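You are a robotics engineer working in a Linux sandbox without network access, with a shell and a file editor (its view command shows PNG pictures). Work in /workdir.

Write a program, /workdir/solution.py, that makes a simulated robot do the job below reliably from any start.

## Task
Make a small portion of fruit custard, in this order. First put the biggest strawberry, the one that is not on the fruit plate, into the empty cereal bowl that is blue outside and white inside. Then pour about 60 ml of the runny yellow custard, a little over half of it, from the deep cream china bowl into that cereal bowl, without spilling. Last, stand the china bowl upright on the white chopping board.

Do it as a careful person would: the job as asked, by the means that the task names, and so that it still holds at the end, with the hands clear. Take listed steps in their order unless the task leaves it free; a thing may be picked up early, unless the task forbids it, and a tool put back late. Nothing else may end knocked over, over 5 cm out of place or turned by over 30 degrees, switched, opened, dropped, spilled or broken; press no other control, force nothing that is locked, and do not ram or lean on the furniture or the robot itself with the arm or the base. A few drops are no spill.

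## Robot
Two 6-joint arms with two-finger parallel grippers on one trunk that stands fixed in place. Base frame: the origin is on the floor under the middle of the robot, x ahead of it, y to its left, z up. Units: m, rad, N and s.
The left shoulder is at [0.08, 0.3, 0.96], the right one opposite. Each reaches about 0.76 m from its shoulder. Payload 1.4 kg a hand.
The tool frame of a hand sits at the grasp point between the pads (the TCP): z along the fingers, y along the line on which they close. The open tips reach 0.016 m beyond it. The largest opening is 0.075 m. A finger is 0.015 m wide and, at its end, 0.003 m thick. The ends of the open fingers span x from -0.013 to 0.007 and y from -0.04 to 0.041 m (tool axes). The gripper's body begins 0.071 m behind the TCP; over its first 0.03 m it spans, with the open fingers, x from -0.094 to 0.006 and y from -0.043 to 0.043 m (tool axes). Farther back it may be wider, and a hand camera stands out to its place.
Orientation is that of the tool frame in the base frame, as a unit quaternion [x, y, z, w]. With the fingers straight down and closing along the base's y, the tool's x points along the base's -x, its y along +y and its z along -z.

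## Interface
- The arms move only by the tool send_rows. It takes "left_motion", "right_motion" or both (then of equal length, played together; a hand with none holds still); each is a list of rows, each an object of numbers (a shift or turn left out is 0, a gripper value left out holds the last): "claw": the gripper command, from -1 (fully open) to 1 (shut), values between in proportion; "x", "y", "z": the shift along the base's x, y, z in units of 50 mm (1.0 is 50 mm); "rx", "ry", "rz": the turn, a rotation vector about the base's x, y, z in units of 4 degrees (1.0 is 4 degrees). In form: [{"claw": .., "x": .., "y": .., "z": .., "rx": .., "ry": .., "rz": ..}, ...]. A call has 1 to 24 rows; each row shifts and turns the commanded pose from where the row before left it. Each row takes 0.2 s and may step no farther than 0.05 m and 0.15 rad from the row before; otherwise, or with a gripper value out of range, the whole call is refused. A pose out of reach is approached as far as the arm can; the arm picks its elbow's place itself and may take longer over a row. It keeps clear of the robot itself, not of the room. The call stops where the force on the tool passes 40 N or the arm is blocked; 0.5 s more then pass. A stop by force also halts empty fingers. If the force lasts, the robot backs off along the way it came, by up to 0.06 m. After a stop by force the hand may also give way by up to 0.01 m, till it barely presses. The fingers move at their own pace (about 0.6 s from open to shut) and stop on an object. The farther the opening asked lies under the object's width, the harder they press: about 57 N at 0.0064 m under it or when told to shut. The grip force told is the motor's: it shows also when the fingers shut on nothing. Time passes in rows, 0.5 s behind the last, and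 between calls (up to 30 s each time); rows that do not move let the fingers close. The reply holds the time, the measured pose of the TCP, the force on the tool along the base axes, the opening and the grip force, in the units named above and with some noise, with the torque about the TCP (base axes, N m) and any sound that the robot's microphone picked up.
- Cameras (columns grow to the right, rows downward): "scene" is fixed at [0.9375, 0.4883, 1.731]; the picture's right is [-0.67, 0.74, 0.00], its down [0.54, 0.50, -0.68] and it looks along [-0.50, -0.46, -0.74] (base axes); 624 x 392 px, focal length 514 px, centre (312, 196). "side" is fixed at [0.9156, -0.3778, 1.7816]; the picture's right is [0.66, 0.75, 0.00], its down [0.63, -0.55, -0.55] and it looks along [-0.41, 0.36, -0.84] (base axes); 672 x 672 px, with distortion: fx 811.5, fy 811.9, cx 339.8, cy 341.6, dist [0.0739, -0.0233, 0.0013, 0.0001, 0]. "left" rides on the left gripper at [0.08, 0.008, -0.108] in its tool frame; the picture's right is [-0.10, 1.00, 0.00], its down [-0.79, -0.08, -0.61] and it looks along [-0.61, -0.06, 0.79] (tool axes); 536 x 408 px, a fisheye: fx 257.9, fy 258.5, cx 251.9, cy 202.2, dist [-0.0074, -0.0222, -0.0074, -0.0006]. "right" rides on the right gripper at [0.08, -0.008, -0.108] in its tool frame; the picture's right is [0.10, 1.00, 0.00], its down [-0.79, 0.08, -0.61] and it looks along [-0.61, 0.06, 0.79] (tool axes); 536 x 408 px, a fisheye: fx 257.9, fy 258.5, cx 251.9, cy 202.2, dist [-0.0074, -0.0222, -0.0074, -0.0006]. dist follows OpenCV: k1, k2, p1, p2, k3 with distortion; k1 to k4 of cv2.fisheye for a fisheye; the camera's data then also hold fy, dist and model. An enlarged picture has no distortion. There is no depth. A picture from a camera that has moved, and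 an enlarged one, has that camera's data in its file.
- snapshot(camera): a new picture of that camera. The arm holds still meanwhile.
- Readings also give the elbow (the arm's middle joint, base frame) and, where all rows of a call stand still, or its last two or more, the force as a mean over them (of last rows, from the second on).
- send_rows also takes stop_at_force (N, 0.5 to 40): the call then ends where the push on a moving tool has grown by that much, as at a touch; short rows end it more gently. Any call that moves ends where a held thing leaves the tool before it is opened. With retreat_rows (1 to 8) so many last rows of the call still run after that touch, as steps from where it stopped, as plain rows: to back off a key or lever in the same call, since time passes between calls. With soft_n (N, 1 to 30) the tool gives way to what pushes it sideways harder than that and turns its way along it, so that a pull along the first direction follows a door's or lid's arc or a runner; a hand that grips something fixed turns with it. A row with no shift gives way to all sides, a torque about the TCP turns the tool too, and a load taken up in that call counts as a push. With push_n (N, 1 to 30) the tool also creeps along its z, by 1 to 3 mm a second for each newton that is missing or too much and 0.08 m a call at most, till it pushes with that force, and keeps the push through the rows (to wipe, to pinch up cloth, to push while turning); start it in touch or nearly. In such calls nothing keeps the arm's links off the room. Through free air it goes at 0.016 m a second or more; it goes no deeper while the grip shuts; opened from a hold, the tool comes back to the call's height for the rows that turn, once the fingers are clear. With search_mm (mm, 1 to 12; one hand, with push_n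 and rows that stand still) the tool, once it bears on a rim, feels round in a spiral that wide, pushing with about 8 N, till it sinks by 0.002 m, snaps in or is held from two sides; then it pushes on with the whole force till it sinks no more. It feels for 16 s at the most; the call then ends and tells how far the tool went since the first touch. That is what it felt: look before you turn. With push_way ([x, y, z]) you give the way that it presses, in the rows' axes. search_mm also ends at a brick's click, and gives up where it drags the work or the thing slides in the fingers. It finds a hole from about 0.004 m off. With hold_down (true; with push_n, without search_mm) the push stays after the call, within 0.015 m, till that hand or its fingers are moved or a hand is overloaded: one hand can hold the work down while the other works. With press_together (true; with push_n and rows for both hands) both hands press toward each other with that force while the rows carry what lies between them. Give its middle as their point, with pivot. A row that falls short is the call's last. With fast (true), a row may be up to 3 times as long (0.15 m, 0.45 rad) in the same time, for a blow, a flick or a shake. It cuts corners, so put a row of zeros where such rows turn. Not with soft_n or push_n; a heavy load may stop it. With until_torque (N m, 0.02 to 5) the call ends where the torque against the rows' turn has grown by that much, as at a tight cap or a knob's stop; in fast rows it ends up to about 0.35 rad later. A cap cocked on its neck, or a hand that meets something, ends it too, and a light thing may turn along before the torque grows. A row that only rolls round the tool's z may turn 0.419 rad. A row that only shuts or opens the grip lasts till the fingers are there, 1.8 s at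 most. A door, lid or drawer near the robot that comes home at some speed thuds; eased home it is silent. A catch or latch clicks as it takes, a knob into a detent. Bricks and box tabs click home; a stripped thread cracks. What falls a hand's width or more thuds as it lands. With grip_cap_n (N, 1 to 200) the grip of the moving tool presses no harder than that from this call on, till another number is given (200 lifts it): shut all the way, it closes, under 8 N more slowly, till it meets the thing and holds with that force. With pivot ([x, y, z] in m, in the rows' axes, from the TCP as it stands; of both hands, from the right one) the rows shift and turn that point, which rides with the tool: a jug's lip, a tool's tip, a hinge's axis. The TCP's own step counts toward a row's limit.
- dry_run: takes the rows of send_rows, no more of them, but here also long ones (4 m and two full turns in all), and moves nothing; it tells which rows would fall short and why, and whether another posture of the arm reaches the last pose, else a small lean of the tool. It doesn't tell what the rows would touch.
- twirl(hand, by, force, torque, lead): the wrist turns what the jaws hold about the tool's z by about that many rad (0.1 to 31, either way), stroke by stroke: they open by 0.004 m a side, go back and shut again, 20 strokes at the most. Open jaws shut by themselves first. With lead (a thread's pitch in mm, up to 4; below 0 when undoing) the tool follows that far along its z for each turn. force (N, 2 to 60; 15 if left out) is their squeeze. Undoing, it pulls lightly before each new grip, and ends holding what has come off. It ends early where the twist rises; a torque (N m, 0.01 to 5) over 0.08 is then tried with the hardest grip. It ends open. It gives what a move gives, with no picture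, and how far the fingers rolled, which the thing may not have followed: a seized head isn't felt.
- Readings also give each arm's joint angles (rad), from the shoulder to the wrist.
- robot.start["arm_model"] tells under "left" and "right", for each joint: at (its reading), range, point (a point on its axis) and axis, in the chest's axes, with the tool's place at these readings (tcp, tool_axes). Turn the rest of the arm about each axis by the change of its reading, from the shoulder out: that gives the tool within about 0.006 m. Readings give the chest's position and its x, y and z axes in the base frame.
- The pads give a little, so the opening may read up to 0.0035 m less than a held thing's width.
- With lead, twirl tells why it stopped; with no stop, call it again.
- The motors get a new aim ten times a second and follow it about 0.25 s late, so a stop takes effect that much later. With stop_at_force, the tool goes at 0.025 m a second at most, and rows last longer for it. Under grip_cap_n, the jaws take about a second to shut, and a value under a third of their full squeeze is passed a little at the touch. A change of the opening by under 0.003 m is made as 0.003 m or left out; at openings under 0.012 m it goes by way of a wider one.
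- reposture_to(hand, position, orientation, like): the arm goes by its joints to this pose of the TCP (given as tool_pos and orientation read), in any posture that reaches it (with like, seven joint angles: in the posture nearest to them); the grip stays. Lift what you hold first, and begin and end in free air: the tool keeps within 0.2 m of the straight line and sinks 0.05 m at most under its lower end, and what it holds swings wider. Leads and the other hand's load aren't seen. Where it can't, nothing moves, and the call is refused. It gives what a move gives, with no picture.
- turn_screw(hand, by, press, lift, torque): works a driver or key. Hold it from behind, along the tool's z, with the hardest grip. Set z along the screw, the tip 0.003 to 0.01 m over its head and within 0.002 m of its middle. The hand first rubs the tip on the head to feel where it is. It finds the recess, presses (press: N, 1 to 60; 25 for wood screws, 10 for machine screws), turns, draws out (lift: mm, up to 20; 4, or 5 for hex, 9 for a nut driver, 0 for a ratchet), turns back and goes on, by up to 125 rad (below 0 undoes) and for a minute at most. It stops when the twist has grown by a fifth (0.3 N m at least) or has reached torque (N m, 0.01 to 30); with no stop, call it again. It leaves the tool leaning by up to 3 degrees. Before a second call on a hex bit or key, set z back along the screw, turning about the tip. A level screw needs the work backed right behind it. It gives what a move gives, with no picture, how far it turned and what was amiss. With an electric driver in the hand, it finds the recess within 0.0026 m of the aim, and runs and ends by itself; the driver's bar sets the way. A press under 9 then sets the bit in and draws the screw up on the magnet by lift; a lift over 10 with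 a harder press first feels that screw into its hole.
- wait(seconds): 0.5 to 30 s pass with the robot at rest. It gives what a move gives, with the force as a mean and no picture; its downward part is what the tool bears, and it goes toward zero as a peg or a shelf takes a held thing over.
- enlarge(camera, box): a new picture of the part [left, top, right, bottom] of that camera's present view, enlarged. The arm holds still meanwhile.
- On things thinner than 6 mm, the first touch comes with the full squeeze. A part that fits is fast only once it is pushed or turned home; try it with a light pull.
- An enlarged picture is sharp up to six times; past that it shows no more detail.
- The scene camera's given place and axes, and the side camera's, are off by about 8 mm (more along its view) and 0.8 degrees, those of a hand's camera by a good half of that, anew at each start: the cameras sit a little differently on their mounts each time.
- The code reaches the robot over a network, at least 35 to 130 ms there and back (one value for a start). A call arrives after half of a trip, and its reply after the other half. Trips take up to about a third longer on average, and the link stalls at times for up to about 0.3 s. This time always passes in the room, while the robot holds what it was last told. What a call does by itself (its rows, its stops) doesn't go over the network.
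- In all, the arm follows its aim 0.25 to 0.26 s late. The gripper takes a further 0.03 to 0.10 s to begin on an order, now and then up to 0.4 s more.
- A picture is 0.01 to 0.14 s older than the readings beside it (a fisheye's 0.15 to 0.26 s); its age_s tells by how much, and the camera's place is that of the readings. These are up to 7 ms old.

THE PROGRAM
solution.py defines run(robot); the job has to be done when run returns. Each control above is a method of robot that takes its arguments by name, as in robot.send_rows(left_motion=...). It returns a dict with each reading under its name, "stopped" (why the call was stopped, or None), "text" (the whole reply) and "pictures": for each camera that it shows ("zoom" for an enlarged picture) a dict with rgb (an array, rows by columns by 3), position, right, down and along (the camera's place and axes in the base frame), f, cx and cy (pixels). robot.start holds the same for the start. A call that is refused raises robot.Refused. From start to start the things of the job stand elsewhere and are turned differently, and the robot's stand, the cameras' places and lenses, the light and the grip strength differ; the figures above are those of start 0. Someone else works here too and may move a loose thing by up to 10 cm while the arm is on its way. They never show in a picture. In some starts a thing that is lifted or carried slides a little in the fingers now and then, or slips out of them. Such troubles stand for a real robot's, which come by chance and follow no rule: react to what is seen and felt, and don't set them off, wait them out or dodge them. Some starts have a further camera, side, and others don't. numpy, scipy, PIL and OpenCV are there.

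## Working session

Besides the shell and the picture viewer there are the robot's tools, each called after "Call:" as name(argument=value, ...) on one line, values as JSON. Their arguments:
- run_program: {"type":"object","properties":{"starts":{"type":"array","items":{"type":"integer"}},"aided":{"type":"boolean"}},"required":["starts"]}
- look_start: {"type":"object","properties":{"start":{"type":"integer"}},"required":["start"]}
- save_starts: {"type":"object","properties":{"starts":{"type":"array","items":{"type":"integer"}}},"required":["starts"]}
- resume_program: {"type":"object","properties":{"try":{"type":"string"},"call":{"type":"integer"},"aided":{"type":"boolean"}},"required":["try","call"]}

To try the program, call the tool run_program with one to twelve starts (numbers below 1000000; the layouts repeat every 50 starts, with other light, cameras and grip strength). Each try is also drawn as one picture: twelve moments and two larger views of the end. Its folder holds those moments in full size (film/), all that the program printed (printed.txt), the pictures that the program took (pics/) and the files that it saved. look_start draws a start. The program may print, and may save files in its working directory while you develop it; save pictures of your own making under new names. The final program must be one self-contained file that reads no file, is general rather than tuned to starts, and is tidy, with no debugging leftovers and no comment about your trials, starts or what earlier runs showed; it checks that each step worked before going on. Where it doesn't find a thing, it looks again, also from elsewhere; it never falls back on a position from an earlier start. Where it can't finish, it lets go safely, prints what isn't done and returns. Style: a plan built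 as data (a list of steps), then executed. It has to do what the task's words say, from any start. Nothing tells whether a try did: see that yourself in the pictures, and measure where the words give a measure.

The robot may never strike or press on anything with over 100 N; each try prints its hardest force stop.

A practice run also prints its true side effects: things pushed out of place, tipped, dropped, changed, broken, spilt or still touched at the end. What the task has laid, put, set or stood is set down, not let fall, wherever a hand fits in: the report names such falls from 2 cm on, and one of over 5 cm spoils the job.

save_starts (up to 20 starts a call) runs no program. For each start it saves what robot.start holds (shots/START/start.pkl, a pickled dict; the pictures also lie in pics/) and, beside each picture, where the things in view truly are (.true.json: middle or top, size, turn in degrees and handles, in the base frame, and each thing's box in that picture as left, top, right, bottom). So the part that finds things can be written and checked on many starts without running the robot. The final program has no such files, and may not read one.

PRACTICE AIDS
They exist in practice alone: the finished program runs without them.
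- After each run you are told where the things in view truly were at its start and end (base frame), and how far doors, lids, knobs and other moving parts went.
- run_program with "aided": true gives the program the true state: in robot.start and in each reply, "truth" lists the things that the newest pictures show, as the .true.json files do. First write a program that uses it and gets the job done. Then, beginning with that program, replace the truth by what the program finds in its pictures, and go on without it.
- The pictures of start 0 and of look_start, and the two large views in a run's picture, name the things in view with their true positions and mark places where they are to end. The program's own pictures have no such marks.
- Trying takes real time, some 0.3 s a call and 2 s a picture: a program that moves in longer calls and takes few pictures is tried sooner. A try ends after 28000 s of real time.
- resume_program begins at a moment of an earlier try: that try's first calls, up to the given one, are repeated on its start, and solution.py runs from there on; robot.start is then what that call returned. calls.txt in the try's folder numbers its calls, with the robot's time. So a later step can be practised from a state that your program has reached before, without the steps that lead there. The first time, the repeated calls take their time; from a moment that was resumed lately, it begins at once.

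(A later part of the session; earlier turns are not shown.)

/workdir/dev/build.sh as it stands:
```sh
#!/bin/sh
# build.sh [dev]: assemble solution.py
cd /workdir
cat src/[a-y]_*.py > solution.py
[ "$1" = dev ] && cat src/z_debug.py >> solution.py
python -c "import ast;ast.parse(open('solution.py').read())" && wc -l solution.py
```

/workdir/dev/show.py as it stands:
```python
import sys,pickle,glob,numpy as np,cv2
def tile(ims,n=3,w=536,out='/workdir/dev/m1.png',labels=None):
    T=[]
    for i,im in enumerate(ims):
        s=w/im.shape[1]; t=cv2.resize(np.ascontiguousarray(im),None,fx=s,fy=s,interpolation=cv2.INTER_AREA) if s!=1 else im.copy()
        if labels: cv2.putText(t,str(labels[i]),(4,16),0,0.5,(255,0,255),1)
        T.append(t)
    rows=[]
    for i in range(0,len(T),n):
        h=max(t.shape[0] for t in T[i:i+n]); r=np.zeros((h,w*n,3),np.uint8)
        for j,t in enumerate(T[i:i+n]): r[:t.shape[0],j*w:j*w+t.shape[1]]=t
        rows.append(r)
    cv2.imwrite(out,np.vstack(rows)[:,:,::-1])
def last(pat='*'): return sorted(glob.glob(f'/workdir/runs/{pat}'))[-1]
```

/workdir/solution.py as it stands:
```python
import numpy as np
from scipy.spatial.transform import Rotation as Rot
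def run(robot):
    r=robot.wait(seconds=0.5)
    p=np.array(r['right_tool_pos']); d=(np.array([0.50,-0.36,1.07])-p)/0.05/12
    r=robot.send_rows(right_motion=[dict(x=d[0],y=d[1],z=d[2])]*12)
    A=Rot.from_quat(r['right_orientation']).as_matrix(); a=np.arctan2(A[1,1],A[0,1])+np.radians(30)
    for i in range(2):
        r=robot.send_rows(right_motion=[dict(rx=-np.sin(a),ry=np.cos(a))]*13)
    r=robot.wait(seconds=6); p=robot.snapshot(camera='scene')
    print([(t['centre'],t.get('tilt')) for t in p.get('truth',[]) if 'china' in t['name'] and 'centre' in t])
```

Call:
resume_program(try="077_start556221", call=137)

```text
start 556221: the program ran to its end; ended at 186 s after 6 calls; force stops 0; side effects: slurry bowl tipped; spilled 49 ml or g; slurry bowl is still touched; something was spilt; picture: runs/079_start556221/film.png
truly, at the start (base frame, m): big strawberry middle [0.441, -0.138, 0.918], turned 132.0 degrees; cereal bowl middle [0.606, -0.074, 0.934], turned 6.0 degrees; deep china bowl middle [0.544, -0.301, 0.926], turned 51.0 degrees; chopping board top [0.491, 0.238, 0.912], turned -84.0 degrees; chopping board middle [0.491, 0.238, 0.906], turned -84.0 degrees; top counter drawer middle [0.632, -0.2, 0.771], slid to 0.0 (shut 0.0, open 0.475); spoon middle [0.682, -0.265, 0.909], turned 85.0 degrees; kitchen scale tare button middle [0.708, 0.339, 0.919], slid to -0.0 (shut 0.0, open 0.002); baking cupboard door middle [0.434, 0.413, 0.506], turned to 0.0 degrees (shut 0.0, open 108.0); second counter drawer middle [0.632, -0.2, 0.629], slid to 0.0 (shut 0.0, open 0.475)
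truly, at the end (base frame, m): big strawberry middle [0.616, -0.061, 0.926], turned 126.0 degrees; cereal bowl middle [0.606, -0.074, 0.934], turned 6.0 degrees; deep china bowl middle [0.513, -0.369, 1.051], turned 9.0 degrees; chopping board top [0.491, 0.238, 0.912], turned -84.0 degrees; spoon middle [0.682, -0.265, 0.909], turned 85.0 degrees; lid middle [0.838, 0.218, 1.139], turned -24.0 degrees; glass sugar bowl middle [0.77, -0.138, 0.926], turned -90.0 degrees; chopping board middle [0.491, 0.238, 0.906], turned -84.0 degrees; whisk middle [0.725, -0.53, 0.927], turned 86.0 degrees; smoked glass bowl middle [0.839, -0.008, 0.926], turned -90.0 degrees; milk bottle middle [0.838, 0.218, 1.021], turned -24.0 degrees; fluted glass bowl middle [0.809, -0.243, 0.928], turned -90.0 degrees; saffron box lid middle [0.847, -0.099, 0.93], turned -92.0 degrees; saffron box middle [0.846, -0.098, 0.925], turned -92.0 degrees; grape middle [0.879, -0.062, 0.927], turned -90.0 degrees; fluted glass bowl middle [0.85, -0.375, 0.928], turned -83.0 degrees
truly, parts that move: top counter drawer slides from 0 (shut) to 475 (open) mm: 0 at the start, 0 to 0 on the way, 0 at the end; kitchen scale tare button slides from 0 (shut) to 2 (open) mm: -0 at the start, -0 to -0 on the way, -0 at the end; baking cupboard door turns from 0 (shut) to 108 (open) degrees: 0 at the start, 0 to 0 on the way, 0 at the end; second counter drawer slides from 0 (shut) to 475 (open) mm: 0 at the start, 0 to 0 on the way, 0 at the end
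[]
```

Call:
resume_program(try="077_start709773", call=89)

```text
start 709773: the program ran to its end; ended at 125 s after 6 calls; force stops 0; side effects: slurry bowl tipped; spilled 110 ml or g; slurry bowl is still touched; something was spilt; picture: runs/080_start709773/film.png
truly, at the start (base frame, m): big strawberry middle [0.452, -0.039, 0.918], turned 153.0 degrees; cereal bowl middle [0.634, -0.006, 0.934], turned 157.0 degrees; deep china bowl middle [0.512, -0.345, 0.926], turned -57.0 degrees; chopping board top [0.536, 0.292, 0.912], turned -98.0 degrees; chopping board middle [0.536, 0.292, 0.906], turned -98.0 degrees; top counter drawer middle [0.632, -0.25, 0.771], slid to 0.0 (shut 0.0, open 0.475); spoon middle [0.682, -0.315, 0.909], turned 85.0 degrees; kitchen scale tare button middle [0.708, 0.289, 0.919], slid to -0.0 (shut 0.0, open 0.002); baking cupboard door middle [0.434, 0.363, 0.506], turned to 0.0 degrees (shut 0.0, open 108.0); second counter drawer middle [0.632, -0.25, 0.629], slid to 0.0 (shut 0.0, open 0.475)
truly, at the end (base frame, m): big strawberry middle [0.657, 0.004, 0.928], turned 146.0 degrees; cereal bowl middle [0.634, -0.006, 0.934], turned 156.0 degrees; deep china bowl middle [0.527, -0.363, 1.045], turned 28.0 degrees; chopping board top [0.536, 0.292, 0.912], turned -98.0 degrees; lid middle [0.838, 0.168, 1.139], turned -24.0 degrees; spoon middle [0.682, -0.315, 0.909], turned 85.0 degrees; milk bottle middle [0.838, 0.168, 1.021], turned -24.0 degrees; kitchen scale tare button middle [0.708, 0.289, 0.919], slid to -0.0 (shut 0.0, open 0.002); chopping board middle [0.536, 0.292, 0.906], turned -98.0 degrees; fluted glass bowl middle [0.809, -0.293, 0.928], turned -90.0 degrees; glass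 sugar bowl middle [0.77, -0.188, 0.926], turned -90.0 degrees; top counter drawer middle [0.632, -0.25, 0.771], slid to 0.0 (shut 0.0, open 0.475); smoked glass bowl middle [0.839, -0.058, 0.926], turned -90.0 degrees; kitchen scale middle [0.79, 0.35, 0.909], turned -86.0 degrees; whisk middle [0.725, -0.58, 0.927], turned 86.0 degrees; fluted glass bowl middle [0.85, -0.425, 0.928], turned -83.0 degrees
truly, parts that move: top counter drawer slides from 0 (shut) to 475 (open) mm: 0 at the start, 0 to 0 on the way, 0 at the end; kitchen scale tare button slides from 0 (shut) to 2 (open) mm: -0 at the start, -0 to -0 on the way, -0 at the end; baking cupboard door turns from 0 (shut) to 108 (open) degrees: 0 at the start, 0 to 0 on the way, 0 at the end; second counter drawer slides from 0 (shut) to 475 (open) mm: 0 at the start, 0 to 0 on the way, 0 at the end
[]
```

Call:
resume_program(try="077_start709773", call=154)

```text
start 709773: the program ran to its end; ended at 197 s after 6 calls; force stops 0; side effects: slurry bowl tipped; spilled 52 ml or g; slurry bowl is still touched; something was spilt; picture: runs/081_start709773/film.png
truly, at the start (base frame, m): big strawberry middle [0.452, -0.039, 0.918], turned 153.0 degrees; cereal bowl middle [0.634, -0.006, 0.934], turned 157.0 degrees; deep china bowl middle [0.512, -0.345, 0.926], turned -57.0 degrees; chopping board top [0.536, 0.292, 0.912], turned -98.0 degrees; chopping board middle [0.536, 0.292, 0.906], turned -98.0 degrees; top counter drawer middle [0.632, -0.25, 0.771], slid to 0.0 (shut 0.0, open 0.475); spoon middle [0.682, -0.315, 0.909], turned 85.0 degrees; kitchen scale tare button middle [0.708, 0.289, 0.919], slid to -0.0 (shut 0.0, open 0.002); baking cupboard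 door middle [0.434, 0.363, 0.506], turned to 0.0 degrees (shut 0.0, open 108.0); second counter drawer middle [0.632, -0.25, 0.629], slid to 0.0 (shut 0.0, open 0.475)
truly, at the end (base frame, m): big strawberry middle [0.656, 0.004, 0.927], turned 147.0 degrees; cereal bowl middle [0.634, -0.006, 0.934], turned 156.0 degrees; deep china bowl middle [0.528, -0.369, 1.051], turned 32.0 degrees; chopping board top [0.536, 0.292, 0.912], turned -98.0 degrees; lid middle [0.838, 0.168, 1.139], turned -24.0 degrees; spoon middle [0.682, -0.315, 0.909], turned 85.0 degrees; milk bottle middle [0.838, 0.168, 1.021], turned -24.0 degrees; kitchen scale tare button middle [0.708, 0.289, 0.919], slid to -0.0 (shut 0.0, open 0.002); chopping board middle [0.536, 0.292, 0.906], turned -98.0 degrees; fluted glass bowl middle [0.809, -0.293, 0.928], turned -90.0 degrees; glass sugar bowl middle [0.77, -0.188, 0.926], turned -90.0 degrees; smoked glass bowl middle [0.839, -0.058, 0.926], turned -90.0 degrees; top counter drawer middle [0.632, -0.25, 0.771], slid to 0.0 (shut 0.0, open 0.475); kitchen scale middle [0.79, 0.35, 0.909], turned -86.0 degrees; whisk middle [0.725, -0.58, 0.927], turned 86.0 degrees; fluted glass bowl middle [0.85, -0.425, 0.928], turned -83.0 degrees
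truly, parts that move: top counter drawer slides from 0 (shut) to 475 (open) mm: 0 at the start, 0 to 0 on the way, 0 at the end; kitchen scale tare button slides from 0 (shut) to 2 (open) mm: -0 at the start, -0 to -0 on the way, -0 at the end; baking cupboard door turns from 0 (shut) to 108 (open) degrees: 0 at the start, 0 to 0 on the way, 0 at the end; second counter drawer slides from 0 (shut) to 475 (open) mm: 0 at the start, 0 to 0 on the way, 0 at the end
[]
```

```bash
cd /workdir && sh dev/build.sh && cmp solution.py dev/solution_final_v2.py
python3 dev/endcheck.py 077 >/dev/null; echo ok
```

```text
1619 solution.py
ok
```

View /workdir/dev/m1.png

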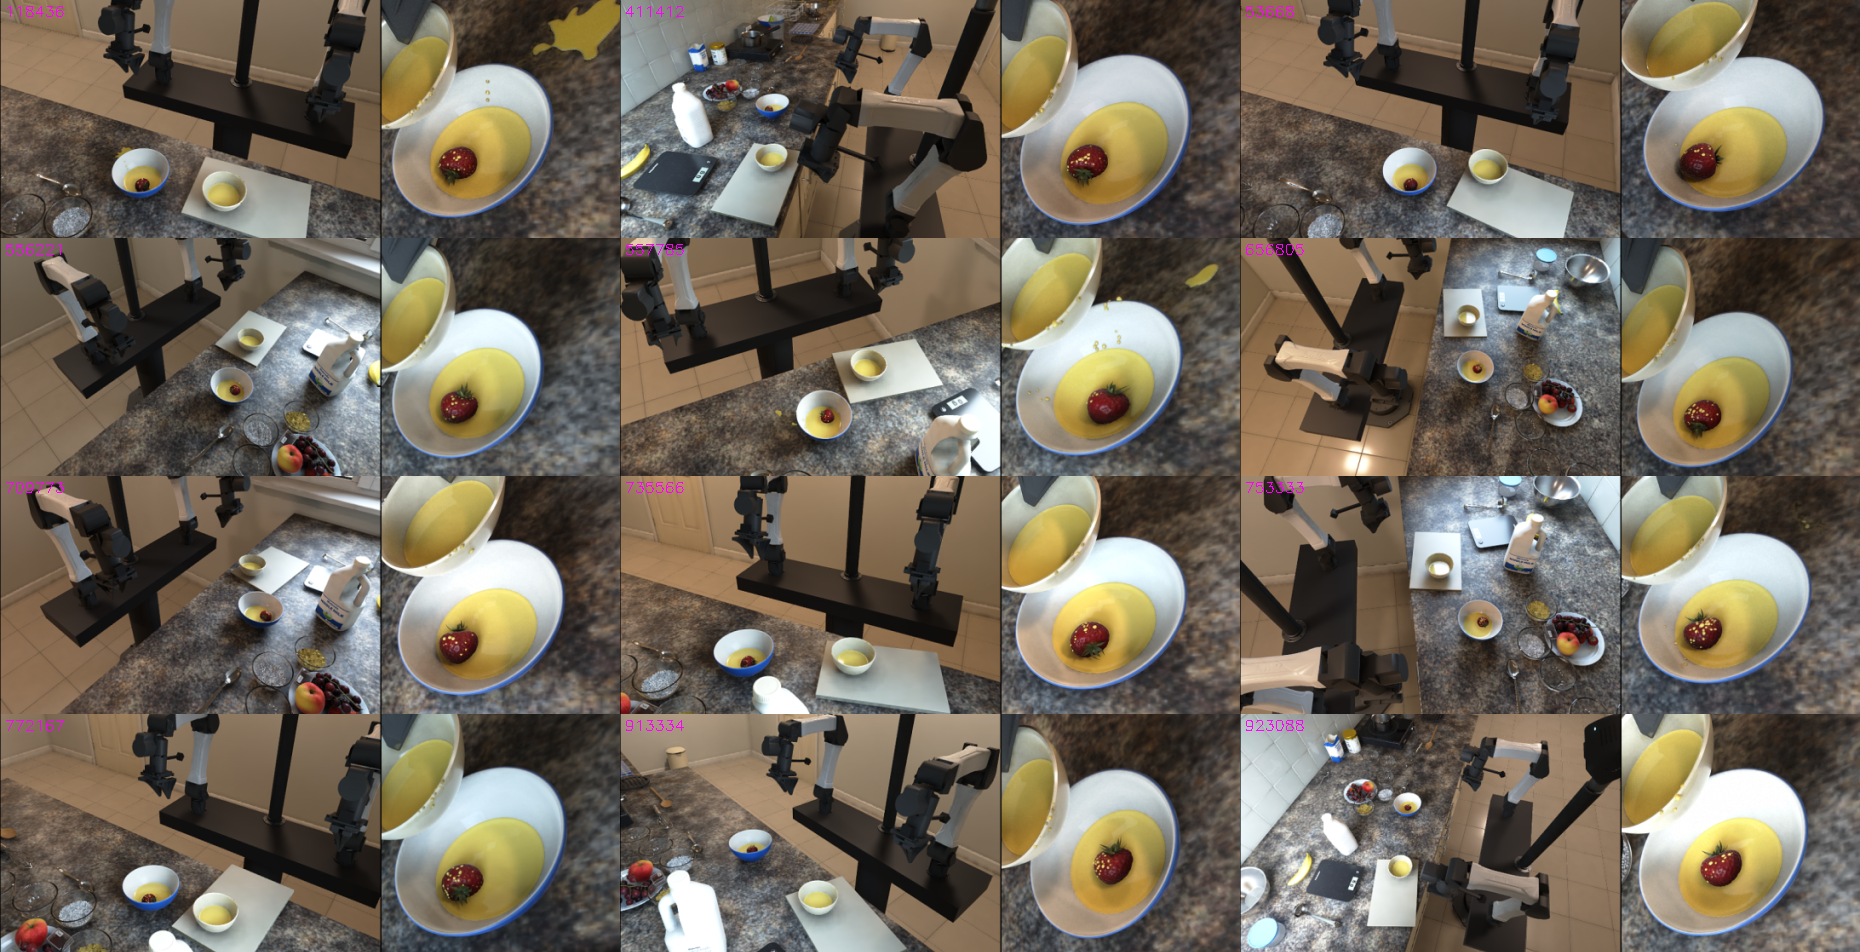

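Call:
run_program(starts=[40,41,42,43,44,45,46,47,48,49])

```text
start 40: the program ran to its end; ended at 196 s after 162 calls; force stops 0; side effects: none; picture: runs/082_start40/film.png
truly, at the start (base frame, m): big strawberry middle [0.425, -0.064, 0.918], turned -57.0 degrees; cereal bowl middle [0.592, -0.095, 0.934], turned -90.0 degrees; deep china bowl middle [0.505, -0.308, 0.926], turned 31.0 degrees; chopping board top [0.499, 0.186, 0.912], turned 86.0 degrees; chopping board middle [0.499, 0.186, 0.906], turned 86.0 degrees; top counter drawer middle [0.632, -0.25, 0.771], slid to 0.0 (shut 0.0, open 0.475); spoon middle [0.682, -0.315, 0.909], turned 85.0 degrees; kitchen scale tare button middle [0.708, 0.289, 0.919], slid to -0.0 (shut 0.0, open 0.002); baking cupboard door middle [0.434, 0.363, 0.506], turned to 0.0 degrees (shut 0.0, open 108.0); second counter drawer middle [0.632, -0.25, 0.629], slid to 0.0 (shut 0.0, open 0.475)
truly, at the end (base frame, m): big strawberry middle [0.612, -0.085, 0.927], turned -65.0 degrees; cereal bowl middle [0.592, -0.095, 0.934], turned -90.0 degrees; deep china bowl middle [0.516, 0.115, 0.938], turned 73.0 degrees; chopping board top [0.499, 0.186, 0.912], turned 86.0 degrees; chopping board middle [0.499, 0.186, 0.906], turned 86.0 degrees; spoon middle [0.682, -0.315, 0.909], turned 85.0 degrees; top counter drawer middle [0.632, -0.25, 0.771], slid to 0.0 (shut 0.0, open 0.475)
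truly, parts that move: top counter drawer slides from 0 (shut) to 475 (open) mm: 0 at the start, 0 to 0 on the way, 0 at the end; kitchen scale tare button slides from 0 (shut) to 2 (open) mm: -0 at the start, -0 to -0 on the way, -0 at the end; baking cupboard door turns from 0 (shut) to 108 (open) degrees: 0 at the start, 0 to 0 on the way, 0 at the end; second counter drawer slides from 0 (shut) to 475 (open) mm: 0 at the start, 0 to 0 on the way, 0 at the end
Done, with about 61 ml of custard poured.

start 41: the program ran to its end; ended at 221 s after 178 calls; force stops 0; side effects: none; picture: runs/082_start41/film.png
truly, at the start (base frame, m): big strawberry middle [0.427, -0.148, 0.918], turned 81.0 degrees; cereal bowl middle [0.592, -0.145, 0.934], turned -90.0 degrees; deep china bowl middle [0.475, -0.299, 0.926], turned 170.0 degrees; chopping board top [0.555, 0.137, 0.912], turned -90.0 degrees; chopping board middle [0.555, 0.137, 0.906], turned -90.0 degrees; top counter drawer middle [0.632, -0.3, 0.771], slid to 0.0 (shut 0.0, open 0.475); spoon middle [0.682, -0.365, 0.909], turned 85.0 degrees; baking cupboard door middle [0.434, 0.313, 0.506], turned to 0.0 degrees (shut 0.0, open 108.0); kitchen scale tare button middle [0.708, 0.239, 0.919], slid to -0.0 (shut 0.0, open 0.002); second counter drawer middle [0.632, -0.3, 0.629], slid to 0.0 (shut 0.0, open 0.475)
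truly, at the end (base frame, m): big strawberry middle [0.611, -0.143, 0.926], turned 82.0 degrees; cereal bowl middle [0.592, -0.145, 0.934], turned -90.0 degrees; deep china bowl middle [0.586, 0.066, 0.938], turned -158.0 degrees; chopping board top [0.555, 0.137, 0.912], turned -90.0 degrees; chopping board middle [0.555, 0.137, 0.906], turned -90.0 degrees; spoon middle [0.682, -0.365, 0.909], turned 85.0 degrees; top counter drawer middle [0.632, -0.3, 0.771], slid to 0.0 (shut 0.0, open 0.475)
truly, parts that move: top counter drawer slides from 0 (shut) to 475 (open) mm: 0 at the start, 0 to 0 on the way, 0 at the end; baking cupboard door turns from 0 (shut) to 108 (open) degrees: 0 at the start, 0 to 0 on the way, 0 at the end; kitchen scale tare button slides from 0 (shut) to 2 (open) mm: -0 at the start, -0 to -0 on the way, -0 at the end; second counter drawer slides from 0 (shut) to 475 (open) mm: 0 at the start, 0 to 0 on the way, 0 at the end
Done, with about 59 ml of custard poured.

start 42: the program ran to its end; ended at 205 s after 175 calls; force stops 0; side effects: none; picture: runs/082_start42/film.png
truly, at the start (base frame, m): big strawberry middle [0.422, -0.02, 0.918], turned -85.0 degrees; cereal bowl middle [0.591, 0.004, 0.934], turned -153.0 degrees; deep china bowl middle [0.573, -0.205, 0.926], turned 166.0 degrees; chopping board top [0.483, 0.305, 0.912], turned -84.0 degrees; chopping board middle [0.483, 0.305, 0.906], turned -84.0 degrees; top counter drawer middle [0.632, -0.2, 0.771], slid to 0.0 (shut 0.0, open 0.475); spoon middle [0.682, -0.265, 0.909], turned 85.0 degrees; kitchen scale tare button middle [0.708, 0.339, 0.919], slid to -0.0 (shut 0.0, open 0.002); baking cupboard door middle [0.434, 0.413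, 0.506], turned to 0.0 degrees (shut 0.0, open 108.0); second counter drawer middle [0.632, -0.2, 0.629], slid to 0.0 (shut 0.0, open 0.475)
truly, at the end (base frame, m): big strawberry middle [0.612, 0.019, 0.929], turned -90.0 degrees; cereal bowl middle [0.591, 0.004, 0.934], turned -153.0 degrees; deep china bowl middle [0.485, 0.231, 0.938], turned -147.0 degrees; chopping board top [0.483, 0.305, 0.912], turned -84.0 degrees; chopping board middle [0.483, 0.305, 0.906], turned -84.0 degrees; spoon middle [0.682, -0.265, 0.909], turned 85.0 degrees
truly, parts that move: top counter drawer slides from 0 (shut) to 475 (open) mm: 0 at the start, 0 to 0 on the way, 0 at the end; kitchen scale tare button slides from 0 (shut) to 2 (open) mm: -0 at the start, -0 to -0 on the way, -0 at the end; baking cupboard door turns from 0 (shut) to 108 (open) degrees: 0 at the start, 0 to 0 on the way, 0 at the end; second counter drawer slides from 0 (shut) to 475 (open) mm: 0 at the start, 0 to 0 on the way, 0 at the end
Done, with about 60 ml of custard poured.

start 43: the program ran to its end; ended at 129 s after 82 calls; force stops 0; side effects: none; picture: runs/082_start43/film.png
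truly, at the start (base frame, m): big strawberry middle [0.521, -0.129, 0.918], turned -122.0 degrees; cereal bowl middle [0.761, 0.0, 0.934], turned 106.0 degrees; deep china bowl middle [0.623, -0.262, 0.926], turned 21.0 degrees; chopping board top [0.6, 0.281, 0.912], turned 93.0 degrees; chopping board middle [0.6, 0.281, 0.906], turned 93.0 degrees; top counter drawer middle [0.732, -0.25, 0.771], slid to 0.0 (shut 0.0, open 0.475); spoon middle [0.782, -0.315, 0.909], turned 85.0 degrees; baking cupboard door middle [0.534, 0.363, 0.506], turned to 0.0 degrees (shut 0.0, open 108.0); kitchen scale tare button middle [0.808, 0.289, 0.919], slid to -0.0 (shut 0.0, open 0.002); second counter drawer middle [0.732, -0.25, 0.629], slid to 0.0 (shut 0.0, open 0.475)
truly, at the end (base frame, m): big strawberry middle [0.521, -0.129, 0.918], turned -122.0 degrees; cereal bowl middle [0.761, 0.0, 0.934], turned 106.0 degrees; deep china bowl middle [0.623, -0.262, 0.926], turned 21.0 degrees; chopping board top [0.6, 0.281, 0.912], turned 93.0 degrees; chopping board middle [0.6, 0.281, 0.906], turned 93.0 degrees; spoon middle [0.782, -0.315, 0.909], turned 85.0 degrees; top counter drawer middle [0.732, -0.25, 0.771], slid to 0.0 (shut 0.0, open 0.475)
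truly, parts that move: top counter drawer slides from 0 (shut) to 475 (open) mm: 0 at the start, 0 to 0 on the way, 0 at the end; baking cupboard door turns from 0 (shut) to 108 (open) degrees: 0 at the start, 0 to 0 on the way, 0 at the end; kitchen scale tare button slides from 0 (shut) to 2 (open) mm: -0 at the start, -0 to -0 on the way, -0 at the end; second counter drawer slides from 0 (shut) to 475 (open) mm: 0 at the start, 0 to 0 on the way, 0 at the end
Trouble while trying to put the strawberry into the cereal bowl: the left hand cannot reach the bowl's rim.
Trouble while trying to put the strawberry into the cereal bowl: the left hand cannot reach the bowl's rim.
Trouble while trying to put the strawberry into the cereal bowl: the left hand cannot reach the bowl's rim.
Trouble while trying to put the strawberry into the cereal bowl: the left hand cannot reach the bowl's rim.
Trouble while trying to put the strawberry into the cereal bowl: the left hand cannot reach the bowl's rim.
Not done: put the strawberry into the cereal bowl.
Not done: pour 60 ml of custard into the cereal bowl.
Not done: stand the china bowl on the chopping board.
Not done: leave the cereal bowl in its place.

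start 44: the program ran to its end; ended at 208 s after 163 calls; force stops 0; side effects: none; picture: runs/082_start44/film.png
truly, at the start (base frame, m): big strawberry middle [0.482, -0.103, 0.918], turned 88.0 degrees; cereal bowl middle [0.612, -0.056, 0.934], turned 94.0 degrees; deep china bowl middle [0.494, -0.295, 0.926], turned -51.0 degrees; chopping board top [0.524, 0.197, 0.912], turned -96.0 degrees; chopping board middle [0.524, 0.197, 0.906], turned -96.0 degrees; top counter drawer middle [0.632, -0.25, 0.771], slid to 0.0 (shut 0.0, open 0.475); spoon middle [0.682, -0.315, 0.909], turned 85.0 degrees; kitchen scale tare button middle [0.708, 0.289, 0.919], slid to -0.0 (shut 0.0, open 0.002); baking cupboard door middle [0.434, 0.363, 0.506], turned to 0.0 degrees (shut 0.0, open 108.0); second counter drawer middle [0.632, -0.25, 0.629], slid to 0.0 (shut 0.0, open 0.475)
truly, at the end (base frame, m): big strawberry middle [0.635, -0.048, 0.928], turned 90.0 degrees; cereal bowl middle [0.612, -0.056, 0.934], turned 94.0 degrees; deep china bowl middle [0.542, 0.134, 0.938], turned -8.0 degrees; chopping board top [0.524, 0.197, 0.912], turned -96.0 degrees; chopping board middle [0.524, 0.197, 0.906], turned -96.0 degrees; spoon middle [0.682, -0.315, 0.909], turned 85.0 degrees; top counter drawer middle [0.632, -0.25, 0.771], slid to 0.0 (shut 0.0, open 0.475); kitchen scale tare button middle [0.708, 0.289, 0.919], slid to -0.0 (shut 0.0, open 0.002)
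truly, parts that move: top counter drawer slides from 0 (shut) to 475 (open) mm: 0 at the start, 0 to 0 on the way, 0 at the end; kitchen scale tare button slides from 0 (shut) to 2 (open) mm: -0 at the start, -0 to -0 on the way, -0 at the end; baking cupboard door turns from 0 (shut) to 108 (open) degrees: 0 at the start, 0 to 0 on the way, 0 at the end; second counter drawer slides from 0 (shut) to 475 (open) mm: 0 at the start, 0 to 0 on the way, 0 at the end
Done, with about 62 ml of custard poured.

start 45: the program ran to its end; ended at 331 s after 291 calls; force stops 0; side effects: none; picture: runs/082_start45/film.png
truly, at the start (base frame, m): big strawberry middle [0.462, -0.12, 0.918], turned -68.0 degrees; cereal bowl middle [0.607, -0.061, 0.934], turned 92.0 degrees; deep china bowl middle [0.562, -0.243, 0.926], turned 157.0 degrees; chopping board top [0.504, 0.22, 0.912], turned -93.0 degrees; chopping board middle [0.504, 0.22, 0.906], turned -93.0 degrees; top counter drawer middle [0.632, -0.25, 0.771], slid to 0.0 (shut 0.0, open 0.475); spoon middle [0.682, -0.315, 0.909], turned 85.0 degrees; kitchen scale tare button middle [0.708, 0.289, 0.919], slid to -0.0 (shut 0.0, open 0.002); baking cupboard door middle [0.434, 0.363, 0.506], turned to 0.0 degrees (shut 0.0, open 108.0); second counter drawer middle [0.632, -0.25, 0.629], slid to 0.0 (shut 0.0, open 0.475)
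truly, at the end (base frame, m): big strawberry middle [0.62, -0.047, 0.927], turned -70.0 degrees; cereal bowl middle [0.607, -0.061, 0.934], turned 92.0 degrees; deep china bowl middle [0.537, 0.15, 0.938], turned -172.0 degrees; chopping board top [0.504, 0.22, 0.912], turned -93.0 degrees; chopping board middle [0.504, 0.22, 0.906], turned -93.0 degrees; spoon middle [0.682, -0.315, 0.909], turned 85.0 degrees; top counter drawer middle [0.632, -0.25, 0.771], slid to 0.0 (shut 0.0, open 0.475); kitchen scale tare button middle [0.708, 0.289, 0.919], slid to -0.0 (shut 0.0, open 0.002)
truly, parts that move: top counter drawer slides from 0 (shut) to 475 (open) mm: 0 at the start, 0 to 0 on the way, 0 at the end; kitchen scale tare button slides from 0 (shut) to 2 (open) mm: -0 at the start, -0 to -0 on the way, -0 at the end; baking cupboard door turns from 0 (shut) to 108 (open) degrees: 0 at the start, 0 to 0 on the way, 0 at the end; second counter drawer slides from 0 (shut) to 475 (open) mm: 0 at the start, 0 to 0 on the way, 0 at the end
Trouble while trying to pour 60 ml of custard into the cereal bowl: the china bowl has slid too far in the fingers.
Done, with about 57 ml of custard poured.

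start 46: the program ran to its end; ended at 195 s after 163 calls; force stops 0; side effects: none; picture: runs/082_start46/film.png
truly, at the start (base frame, m): big strawberry middle [0.447, -0.154, 0.918], turned -62.0 degrees; cereal bowl middle [0.6, -0.107, 0.934], turned 163.0 degrees; deep china bowl middle [0.482, -0.327, 0.926], turned 175.0 degrees; chopping board top [0.525, 0.17, 0.912], turned -90.0 degrees; chopping board middle [0.525, 0.17, 0.906], turned -90.0 degrees; top counter drawer middle [0.632, -0.3, 0.771], slid to 0.0 (shut 0.0, open 0.475); spoon middle [0.682, -0.365, 0.909], turned 85.0 degrees; baking cupboard door middle [0.434, 0.313, 0.506], turned to 0.0 degrees (shut 0.0, open 108.0); kitchen scale tare button middle [0.708, 0.239, 0.919], slid to -0.0 (shut 0.0, open 0.002); second counter drawer middle [0.632, -0.3, 0.629], slid to 0.0 (shut 0.0, open 0.475)
truly, at the end (base frame, m): big strawberry middle [0.616, -0.097, 0.926], turned -58.0 degrees; cereal bowl middle [0.6, -0.107, 0.934], turned 163.0 degrees; deep china bowl middle [0.547, 0.107, 0.938], turned -140.0 degrees; chopping board top [0.525, 0.17, 0.912], turned -90.0 degrees; chopping board middle [0.525, 0.17, 0.906], turned -90.0 degrees; spoon middle [0.682, -0.365, 0.909], turned 85.0 degrees; top counter drawer middle [0.632, -0.3, 0.771], slid to 0.0 (shut 0.0, open 0.475)
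truly, parts that move: top counter drawer slides from 0 (shut) to 475 (open) mm: 0 at the start, 0 to 0 on the way, 0 at the end; baking cupboard door turns from 0 (shut) to 108 (open) degrees: 0 at the start, 0 to 0 on the way, 0 at the end; kitchen scale tare button slides from 0 (shut) to 2 (open) mm: -0 at the start, -0 to -0 on the way, -0 at the end; second counter drawer slides from 0 (shut) to 475 (open) mm: 0 at the start, 0 to 0 on the way, 0 at the end
Done, with about 61 ml of custard poured.

start 47: the program ran to its end; ended at 182 s after 133 calls; force stops 0; side effects: none; picture: runs/082_start47/film.png
truly, at the start (base frame, m): big strawberry middle [0.382, -0.102, 0.918], turned 179.0 degrees; cereal bowl middle [0.574, -0.106, 0.934], turned 1.0 degrees; deep china bowl middle [0.401, -0.344, 0.926], turned -90.0 degrees; chopping board top [0.439, 0.196, 0.912], turned -107.0 degrees; chopping board middle [0.439, 0.196, 0.906], turned -107.0 degrees; kitchen scale tare button middle [0.658, 0.239, 0.919], slid to -0.0 (shut 0.0, open 0.002); spoon middle [0.632, -0.365, 0.909], turned 85.0 degrees
truly, at the end (base frame, m): big strawberry middle [0.594, -0.098, 0.926], turned 166.0 degrees; cereal bowl middle [0.574, -0.106, 0.934], turned 1.0 degrees; deep china bowl middle [0.448, 0.125, 0.938], turned -35.0 degrees; chopping board top [0.439, 0.196, 0.912], turned -107.0 degrees; chopping board middle [0.439, 0.196, 0.906], turned -107.0 degrees; kitchen scale tare button middle [0.658, 0.239, 0.919], slid to -0.0 (shut 0.0, open 0.002); lid middle [0.788, 0.118, 1.139], turned -24.0 degrees
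truly, parts that move: kitchen scale tare button slides from 0 (shut) to 2 (open) mm: -0 at the start, -0 to -0 on the way, -0 at the end; top counter drawer slides from 0 (shut) to 475 (open) mm: 0 at the start, 0 to 0 on the way, 0 at the end; second counter drawer slides from 0 (shut) to 475 (open) mm: 0 at the start, 0 to 0 on the way, 0 at the end
Done, with about 57 ml of custard poured.

start 48: the program ran to its end; ended at 169 s after 135 calls; force stops 0; side effects: none; picture: runs/082_start48/film.png
truly, at the start (base frame, m): big strawberry middle [0.464, -0.002, 0.918], turned 127.0 degrees; cereal bowl middle [0.603, -0.026, 0.934], turned 176.0 degrees; deep china bowl middle [0.531, -0.298, 0.926], turned 23.0 degrees; chopping board top [0.504, 0.302, 0.912], turned -179.0 degrees; chopping board middle [0.504, 0.302, 0.906], turned -179.0 degrees; top counter drawer middle [0.632, -0.25, 0.771], slid to 0.0 (shut 0.0, open 0.475); spoon middle [0.682, -0.315, 0.909], turned 85.0 degrees; kitchen scale tare button middle [0.708, 0.289, 0.919], slid to -0.0 (shut 0.0, open 0.002); second counter drawer middle [0.632, -0.25, 0.629], slid to 0.0 (shut 0.0, open 0.475); baking cupboard door middle [0.434, 0.363, 0.506], turned to 0.0 degrees (shut 0.0, open 108.0)
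truly, at the end (base frame, m): big strawberry middle [0.621, -0.018, 0.926], turned 121.0 degrees; cereal bowl middle [0.603, -0.026, 0.934], turned 176.0 degrees; deep china bowl middle [0.444, 0.281, 0.938], turned 78.0 degrees; chopping board top [0.504, 0.302, 0.912], turned -179.0 degrees; chopping board middle [0.504, 0.302, 0.906], turned -179.0 degrees; spoon middle [0.682, -0.315, 0.909], turned 85.0 degrees; top counter drawer middle [0.632, -0.25, 0.771], slid to 0.0 (shut 0.0, open 0.475)
truly, parts that move: top counter drawer slides from 0 (shut) to 475 (open) mm: 0 at the start, 0 to 0 on the way, 0 at the end; kitchen scale tare button slides from 0 (shut) to 2 (open) mm: -0 at the start, -0 to -0 on the way, -0 at the end; second counter drawer slides from 0 (shut) to 475 (open) mm: 0 at the start, 0 to 0 on the way, 0 at the end; baking cupboard door turns from 0 (shut) to 108 (open) degrees: 0 at the start, 0 to 0 on the way, 0 at the end
Done, with about 60 ml of custard poured.

start 49: the program ran to its end; ended at 204 s after 175 calls; force stops 0; side effects: none; picture: runs/082_start49/film.png
truly, at the start (base frame, m): big strawberry middle [0.544, -0.044, 0.918], turned 177.0 degrees; cereal bowl middle [0.721, -0.028, 0.934], turned 178.0 degrees; deep china bowl middle [0.537, -0.237, 0.926], turned 93.0 degrees; chopping board top [0.625, 0.22, 0.912], turned -90.0 degrees; chopping board middle [0.625, 0.22, 0.906], turned -90.0 degrees; baking cupboard door middle [0.534, 0.363, 0.506], turned to 0.0 degrees (shut 0.0, open 108.0); kitchen scale tare button middle [0.808, 0.289, 0.919], slid to -0.0 (shut 0.0, open 0.002); top counter drawer middle [0.732, -0.25, 0.771], slid to 0.0 (shut 0.0, open 0.475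)
truly, at the end (base frame, m): big strawberry middle [0.704, -0.034, 0.926], turned -174.0 degrees; cereal bowl middle [0.691, -0.038, 0.934], turned 175.0 degrees; deep china bowl middle [0.595, 0.134, 0.938], turned 126.0 degrees; chopping board top [0.625, 0.22, 0.912], turned -90.0 degrees; chopping board middle [0.625, 0.22, 0.906], turned -90.0 degrees
truly, parts that move: baking cupboard door turns from 0 (shut) to 108 (open) degrees: 0 at the start, 0 to 0 on the way, 0 at the end; kitchen scale tare button slides from 0 (shut) to 2 (open) mm: -0 at the start, -0 to -0 on the way, -0 at the end; top counter drawer slides from 0 (shut) to 475 (open) mm: 0 at the start, 0 to 0 on the way, 0 at the end; second counter drawer slides from 0 (shut) to 475 (open) mm: 0 at the start, 0 to 0 on the way, 0 at the end
Done, with about 57 ml of custard poured.
```

```bash
cd /workdir
mkdir -p /tmp/hide && mv runs/082_start43 /tmp/hide/ && python3 dev/endcheck.py 082; mv /tmp/hide/082_start43 runs/
```

```text
082_start40 fit 0.80 under the line 85 ml, less berry 76 ml | Done, with about 61 ml of custard poured.
082_start41 fit 0.81 under the line 82 ml, less berry 74 ml | Done, with about 59 ml of custard poured.
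082_start42 fit 0.80 under the line 80 ml, less berry 72 ml | Done, with about 60 ml of custard poured.
082_start44 fit 0.81 under the line 81 ml, less berry 73 ml | Done, with about 62 ml of custard poured.
082_start45 fit 0.81 under the line 80 ml, less berry 72 ml | Done, with about 57 ml of custard poured.
082_start46 fit 0.79 under the line 85 ml, less berry 76 ml | Done, with about 61 ml of custard poured.
082_start47 fit 0.79 under the line 83 ml, less berry 74 ml | Done, with about 57 ml of custard poured.
082_start48 fit 0.83 under the line 85 ml, less berry 76 ml | Done, with about 60 ml of custard poured.
082_start49 fit 0.81 under the line 81 ml, less berry 73 ml | Done, with about 57 ml of custard poured.
```

View /workdir/dev/m1.png

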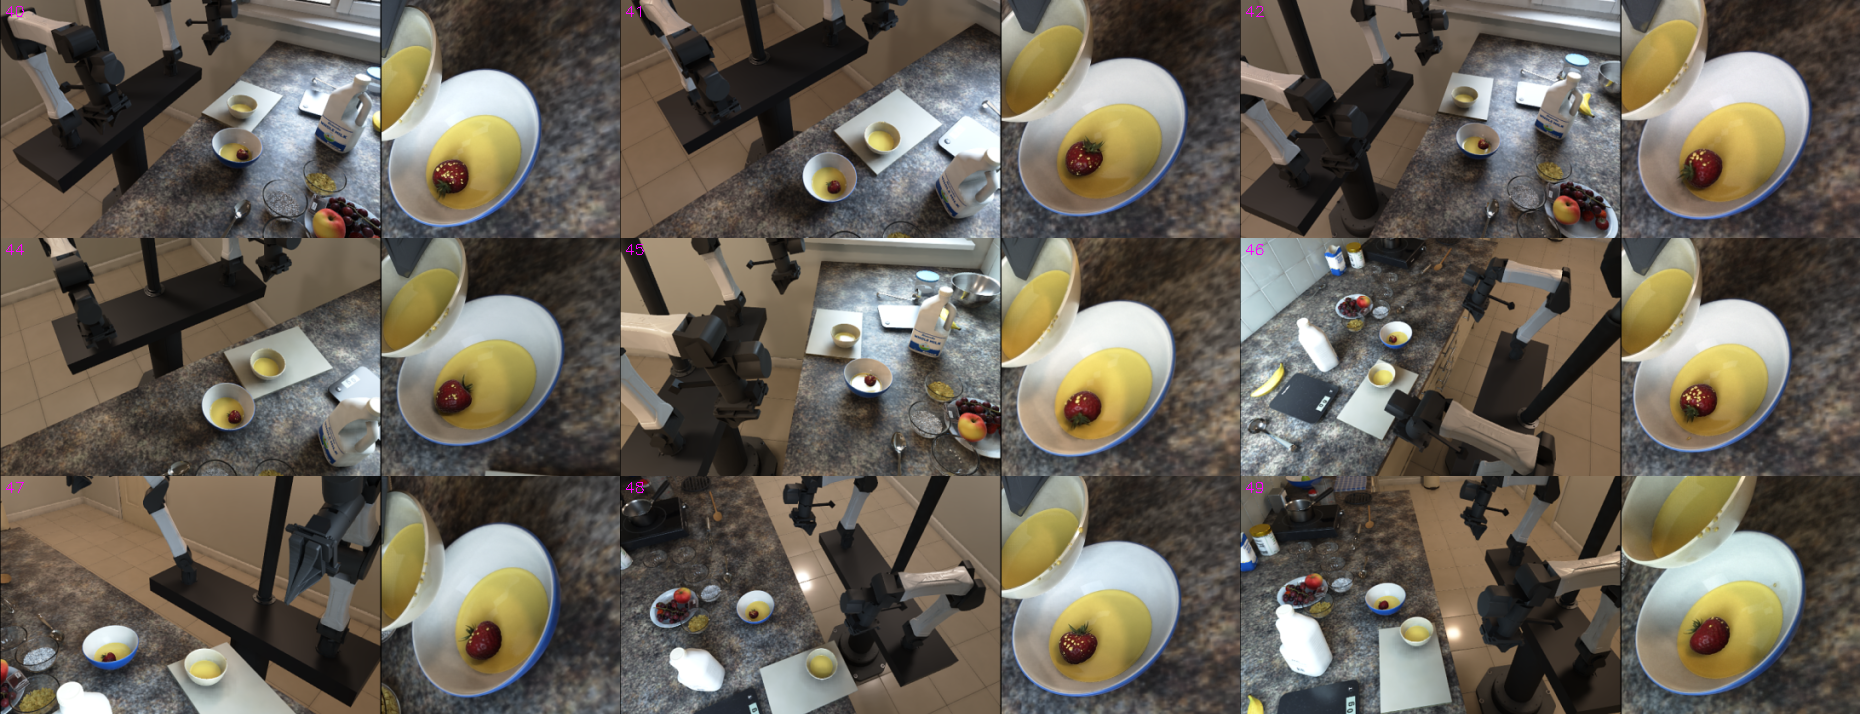

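View /workdir/runs/082_start43/film.png

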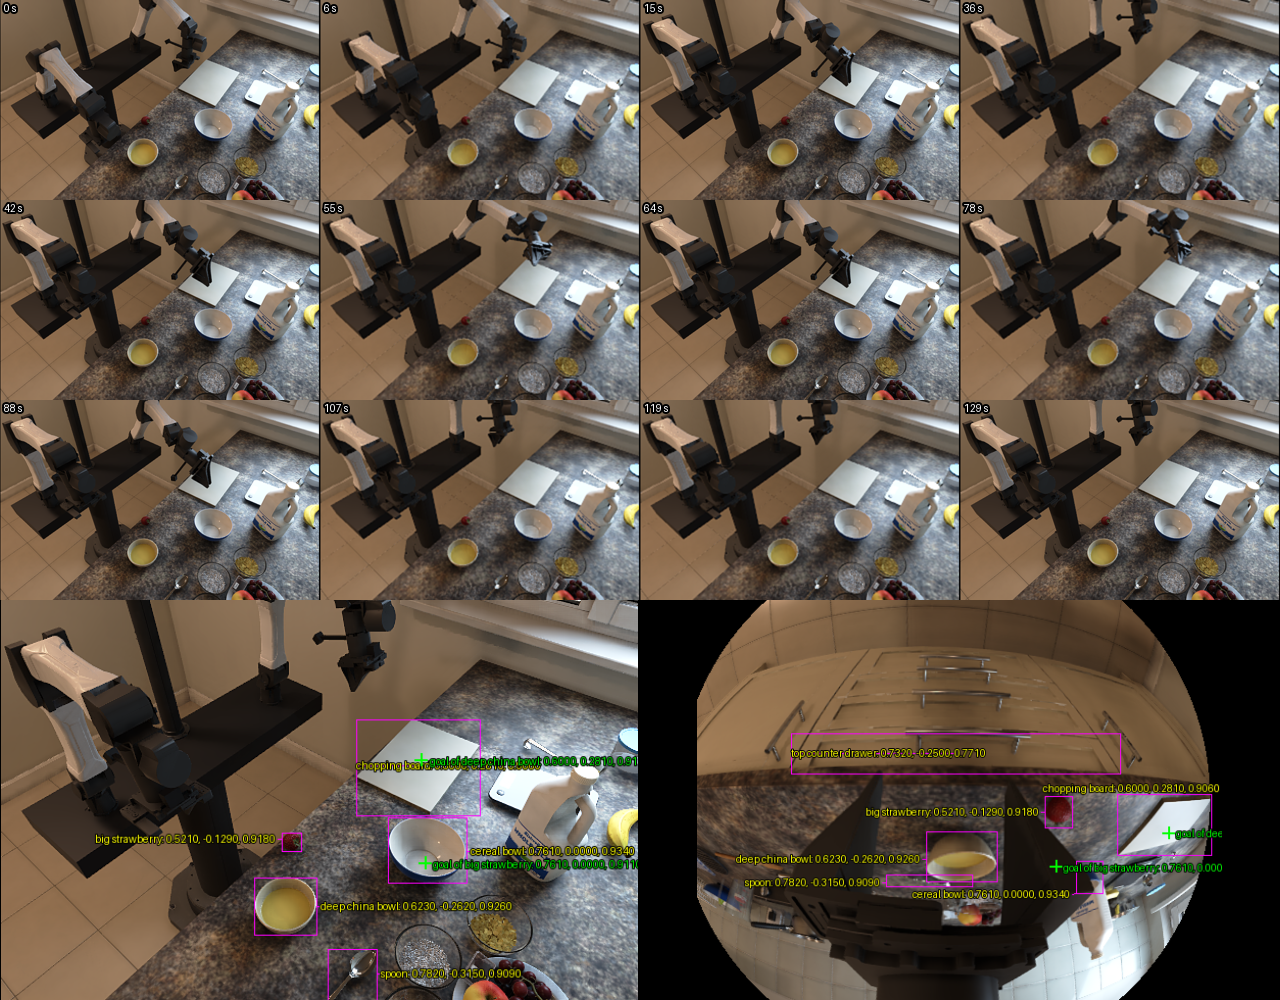

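Call:
save_starts(starts=[40,41,42,43,44,45,46,47,48,49])

```text
shots/40: start.pkl, pics/000_scene.true.json, pics/000_right.true.json, pics/000_left.true.json, pics/000_side.true.json
shots/41: start.pkl, pics/000_scene.true.json, pics/000_right.true.json, pics/000_left.true.json, pics/000_side.true.json
shots/42: start.pkl, pics/000_scene.true.json, pics/000_right.true.json, pics/000_left.true.json, pics/000_side.true.json
shots/43: start.pkl, pics/000_scene.true.json, pics/000_right.true.json, pics/000_left.true.json, pics/000_side.true.json
shots/44: start.pkl, pics/000_scene.true.json, pics/000_right.true.json, pics/000_left.true.json, pics/000_side.true.json
shots/45: start.pkl, pics/000_scene.true.json, pics/000_right.true.json, pics/000_left.true.json, pics/000_side.true.json
shots/46: start.pkl, pics/000_scene.true.json, pics/000_right.true.json, pics/000_left.true.json, pics/000_side.true.json
shots/47: start.pkl, pics/000_scene.true.json, pics/000_right.true.json, pics/000_left.true.json, pics/000_side.true.json
shots/48: start.pkl, pics/000_scene.true.json, pics/000_right.true.json, pics/000_left.true.json, pics/000_side.true.json
shots/49: start.pkl, pics/000_scene.true.json, pics/000_right.true.json, pics/000_left.true.json, pics/000_side.true.json
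```

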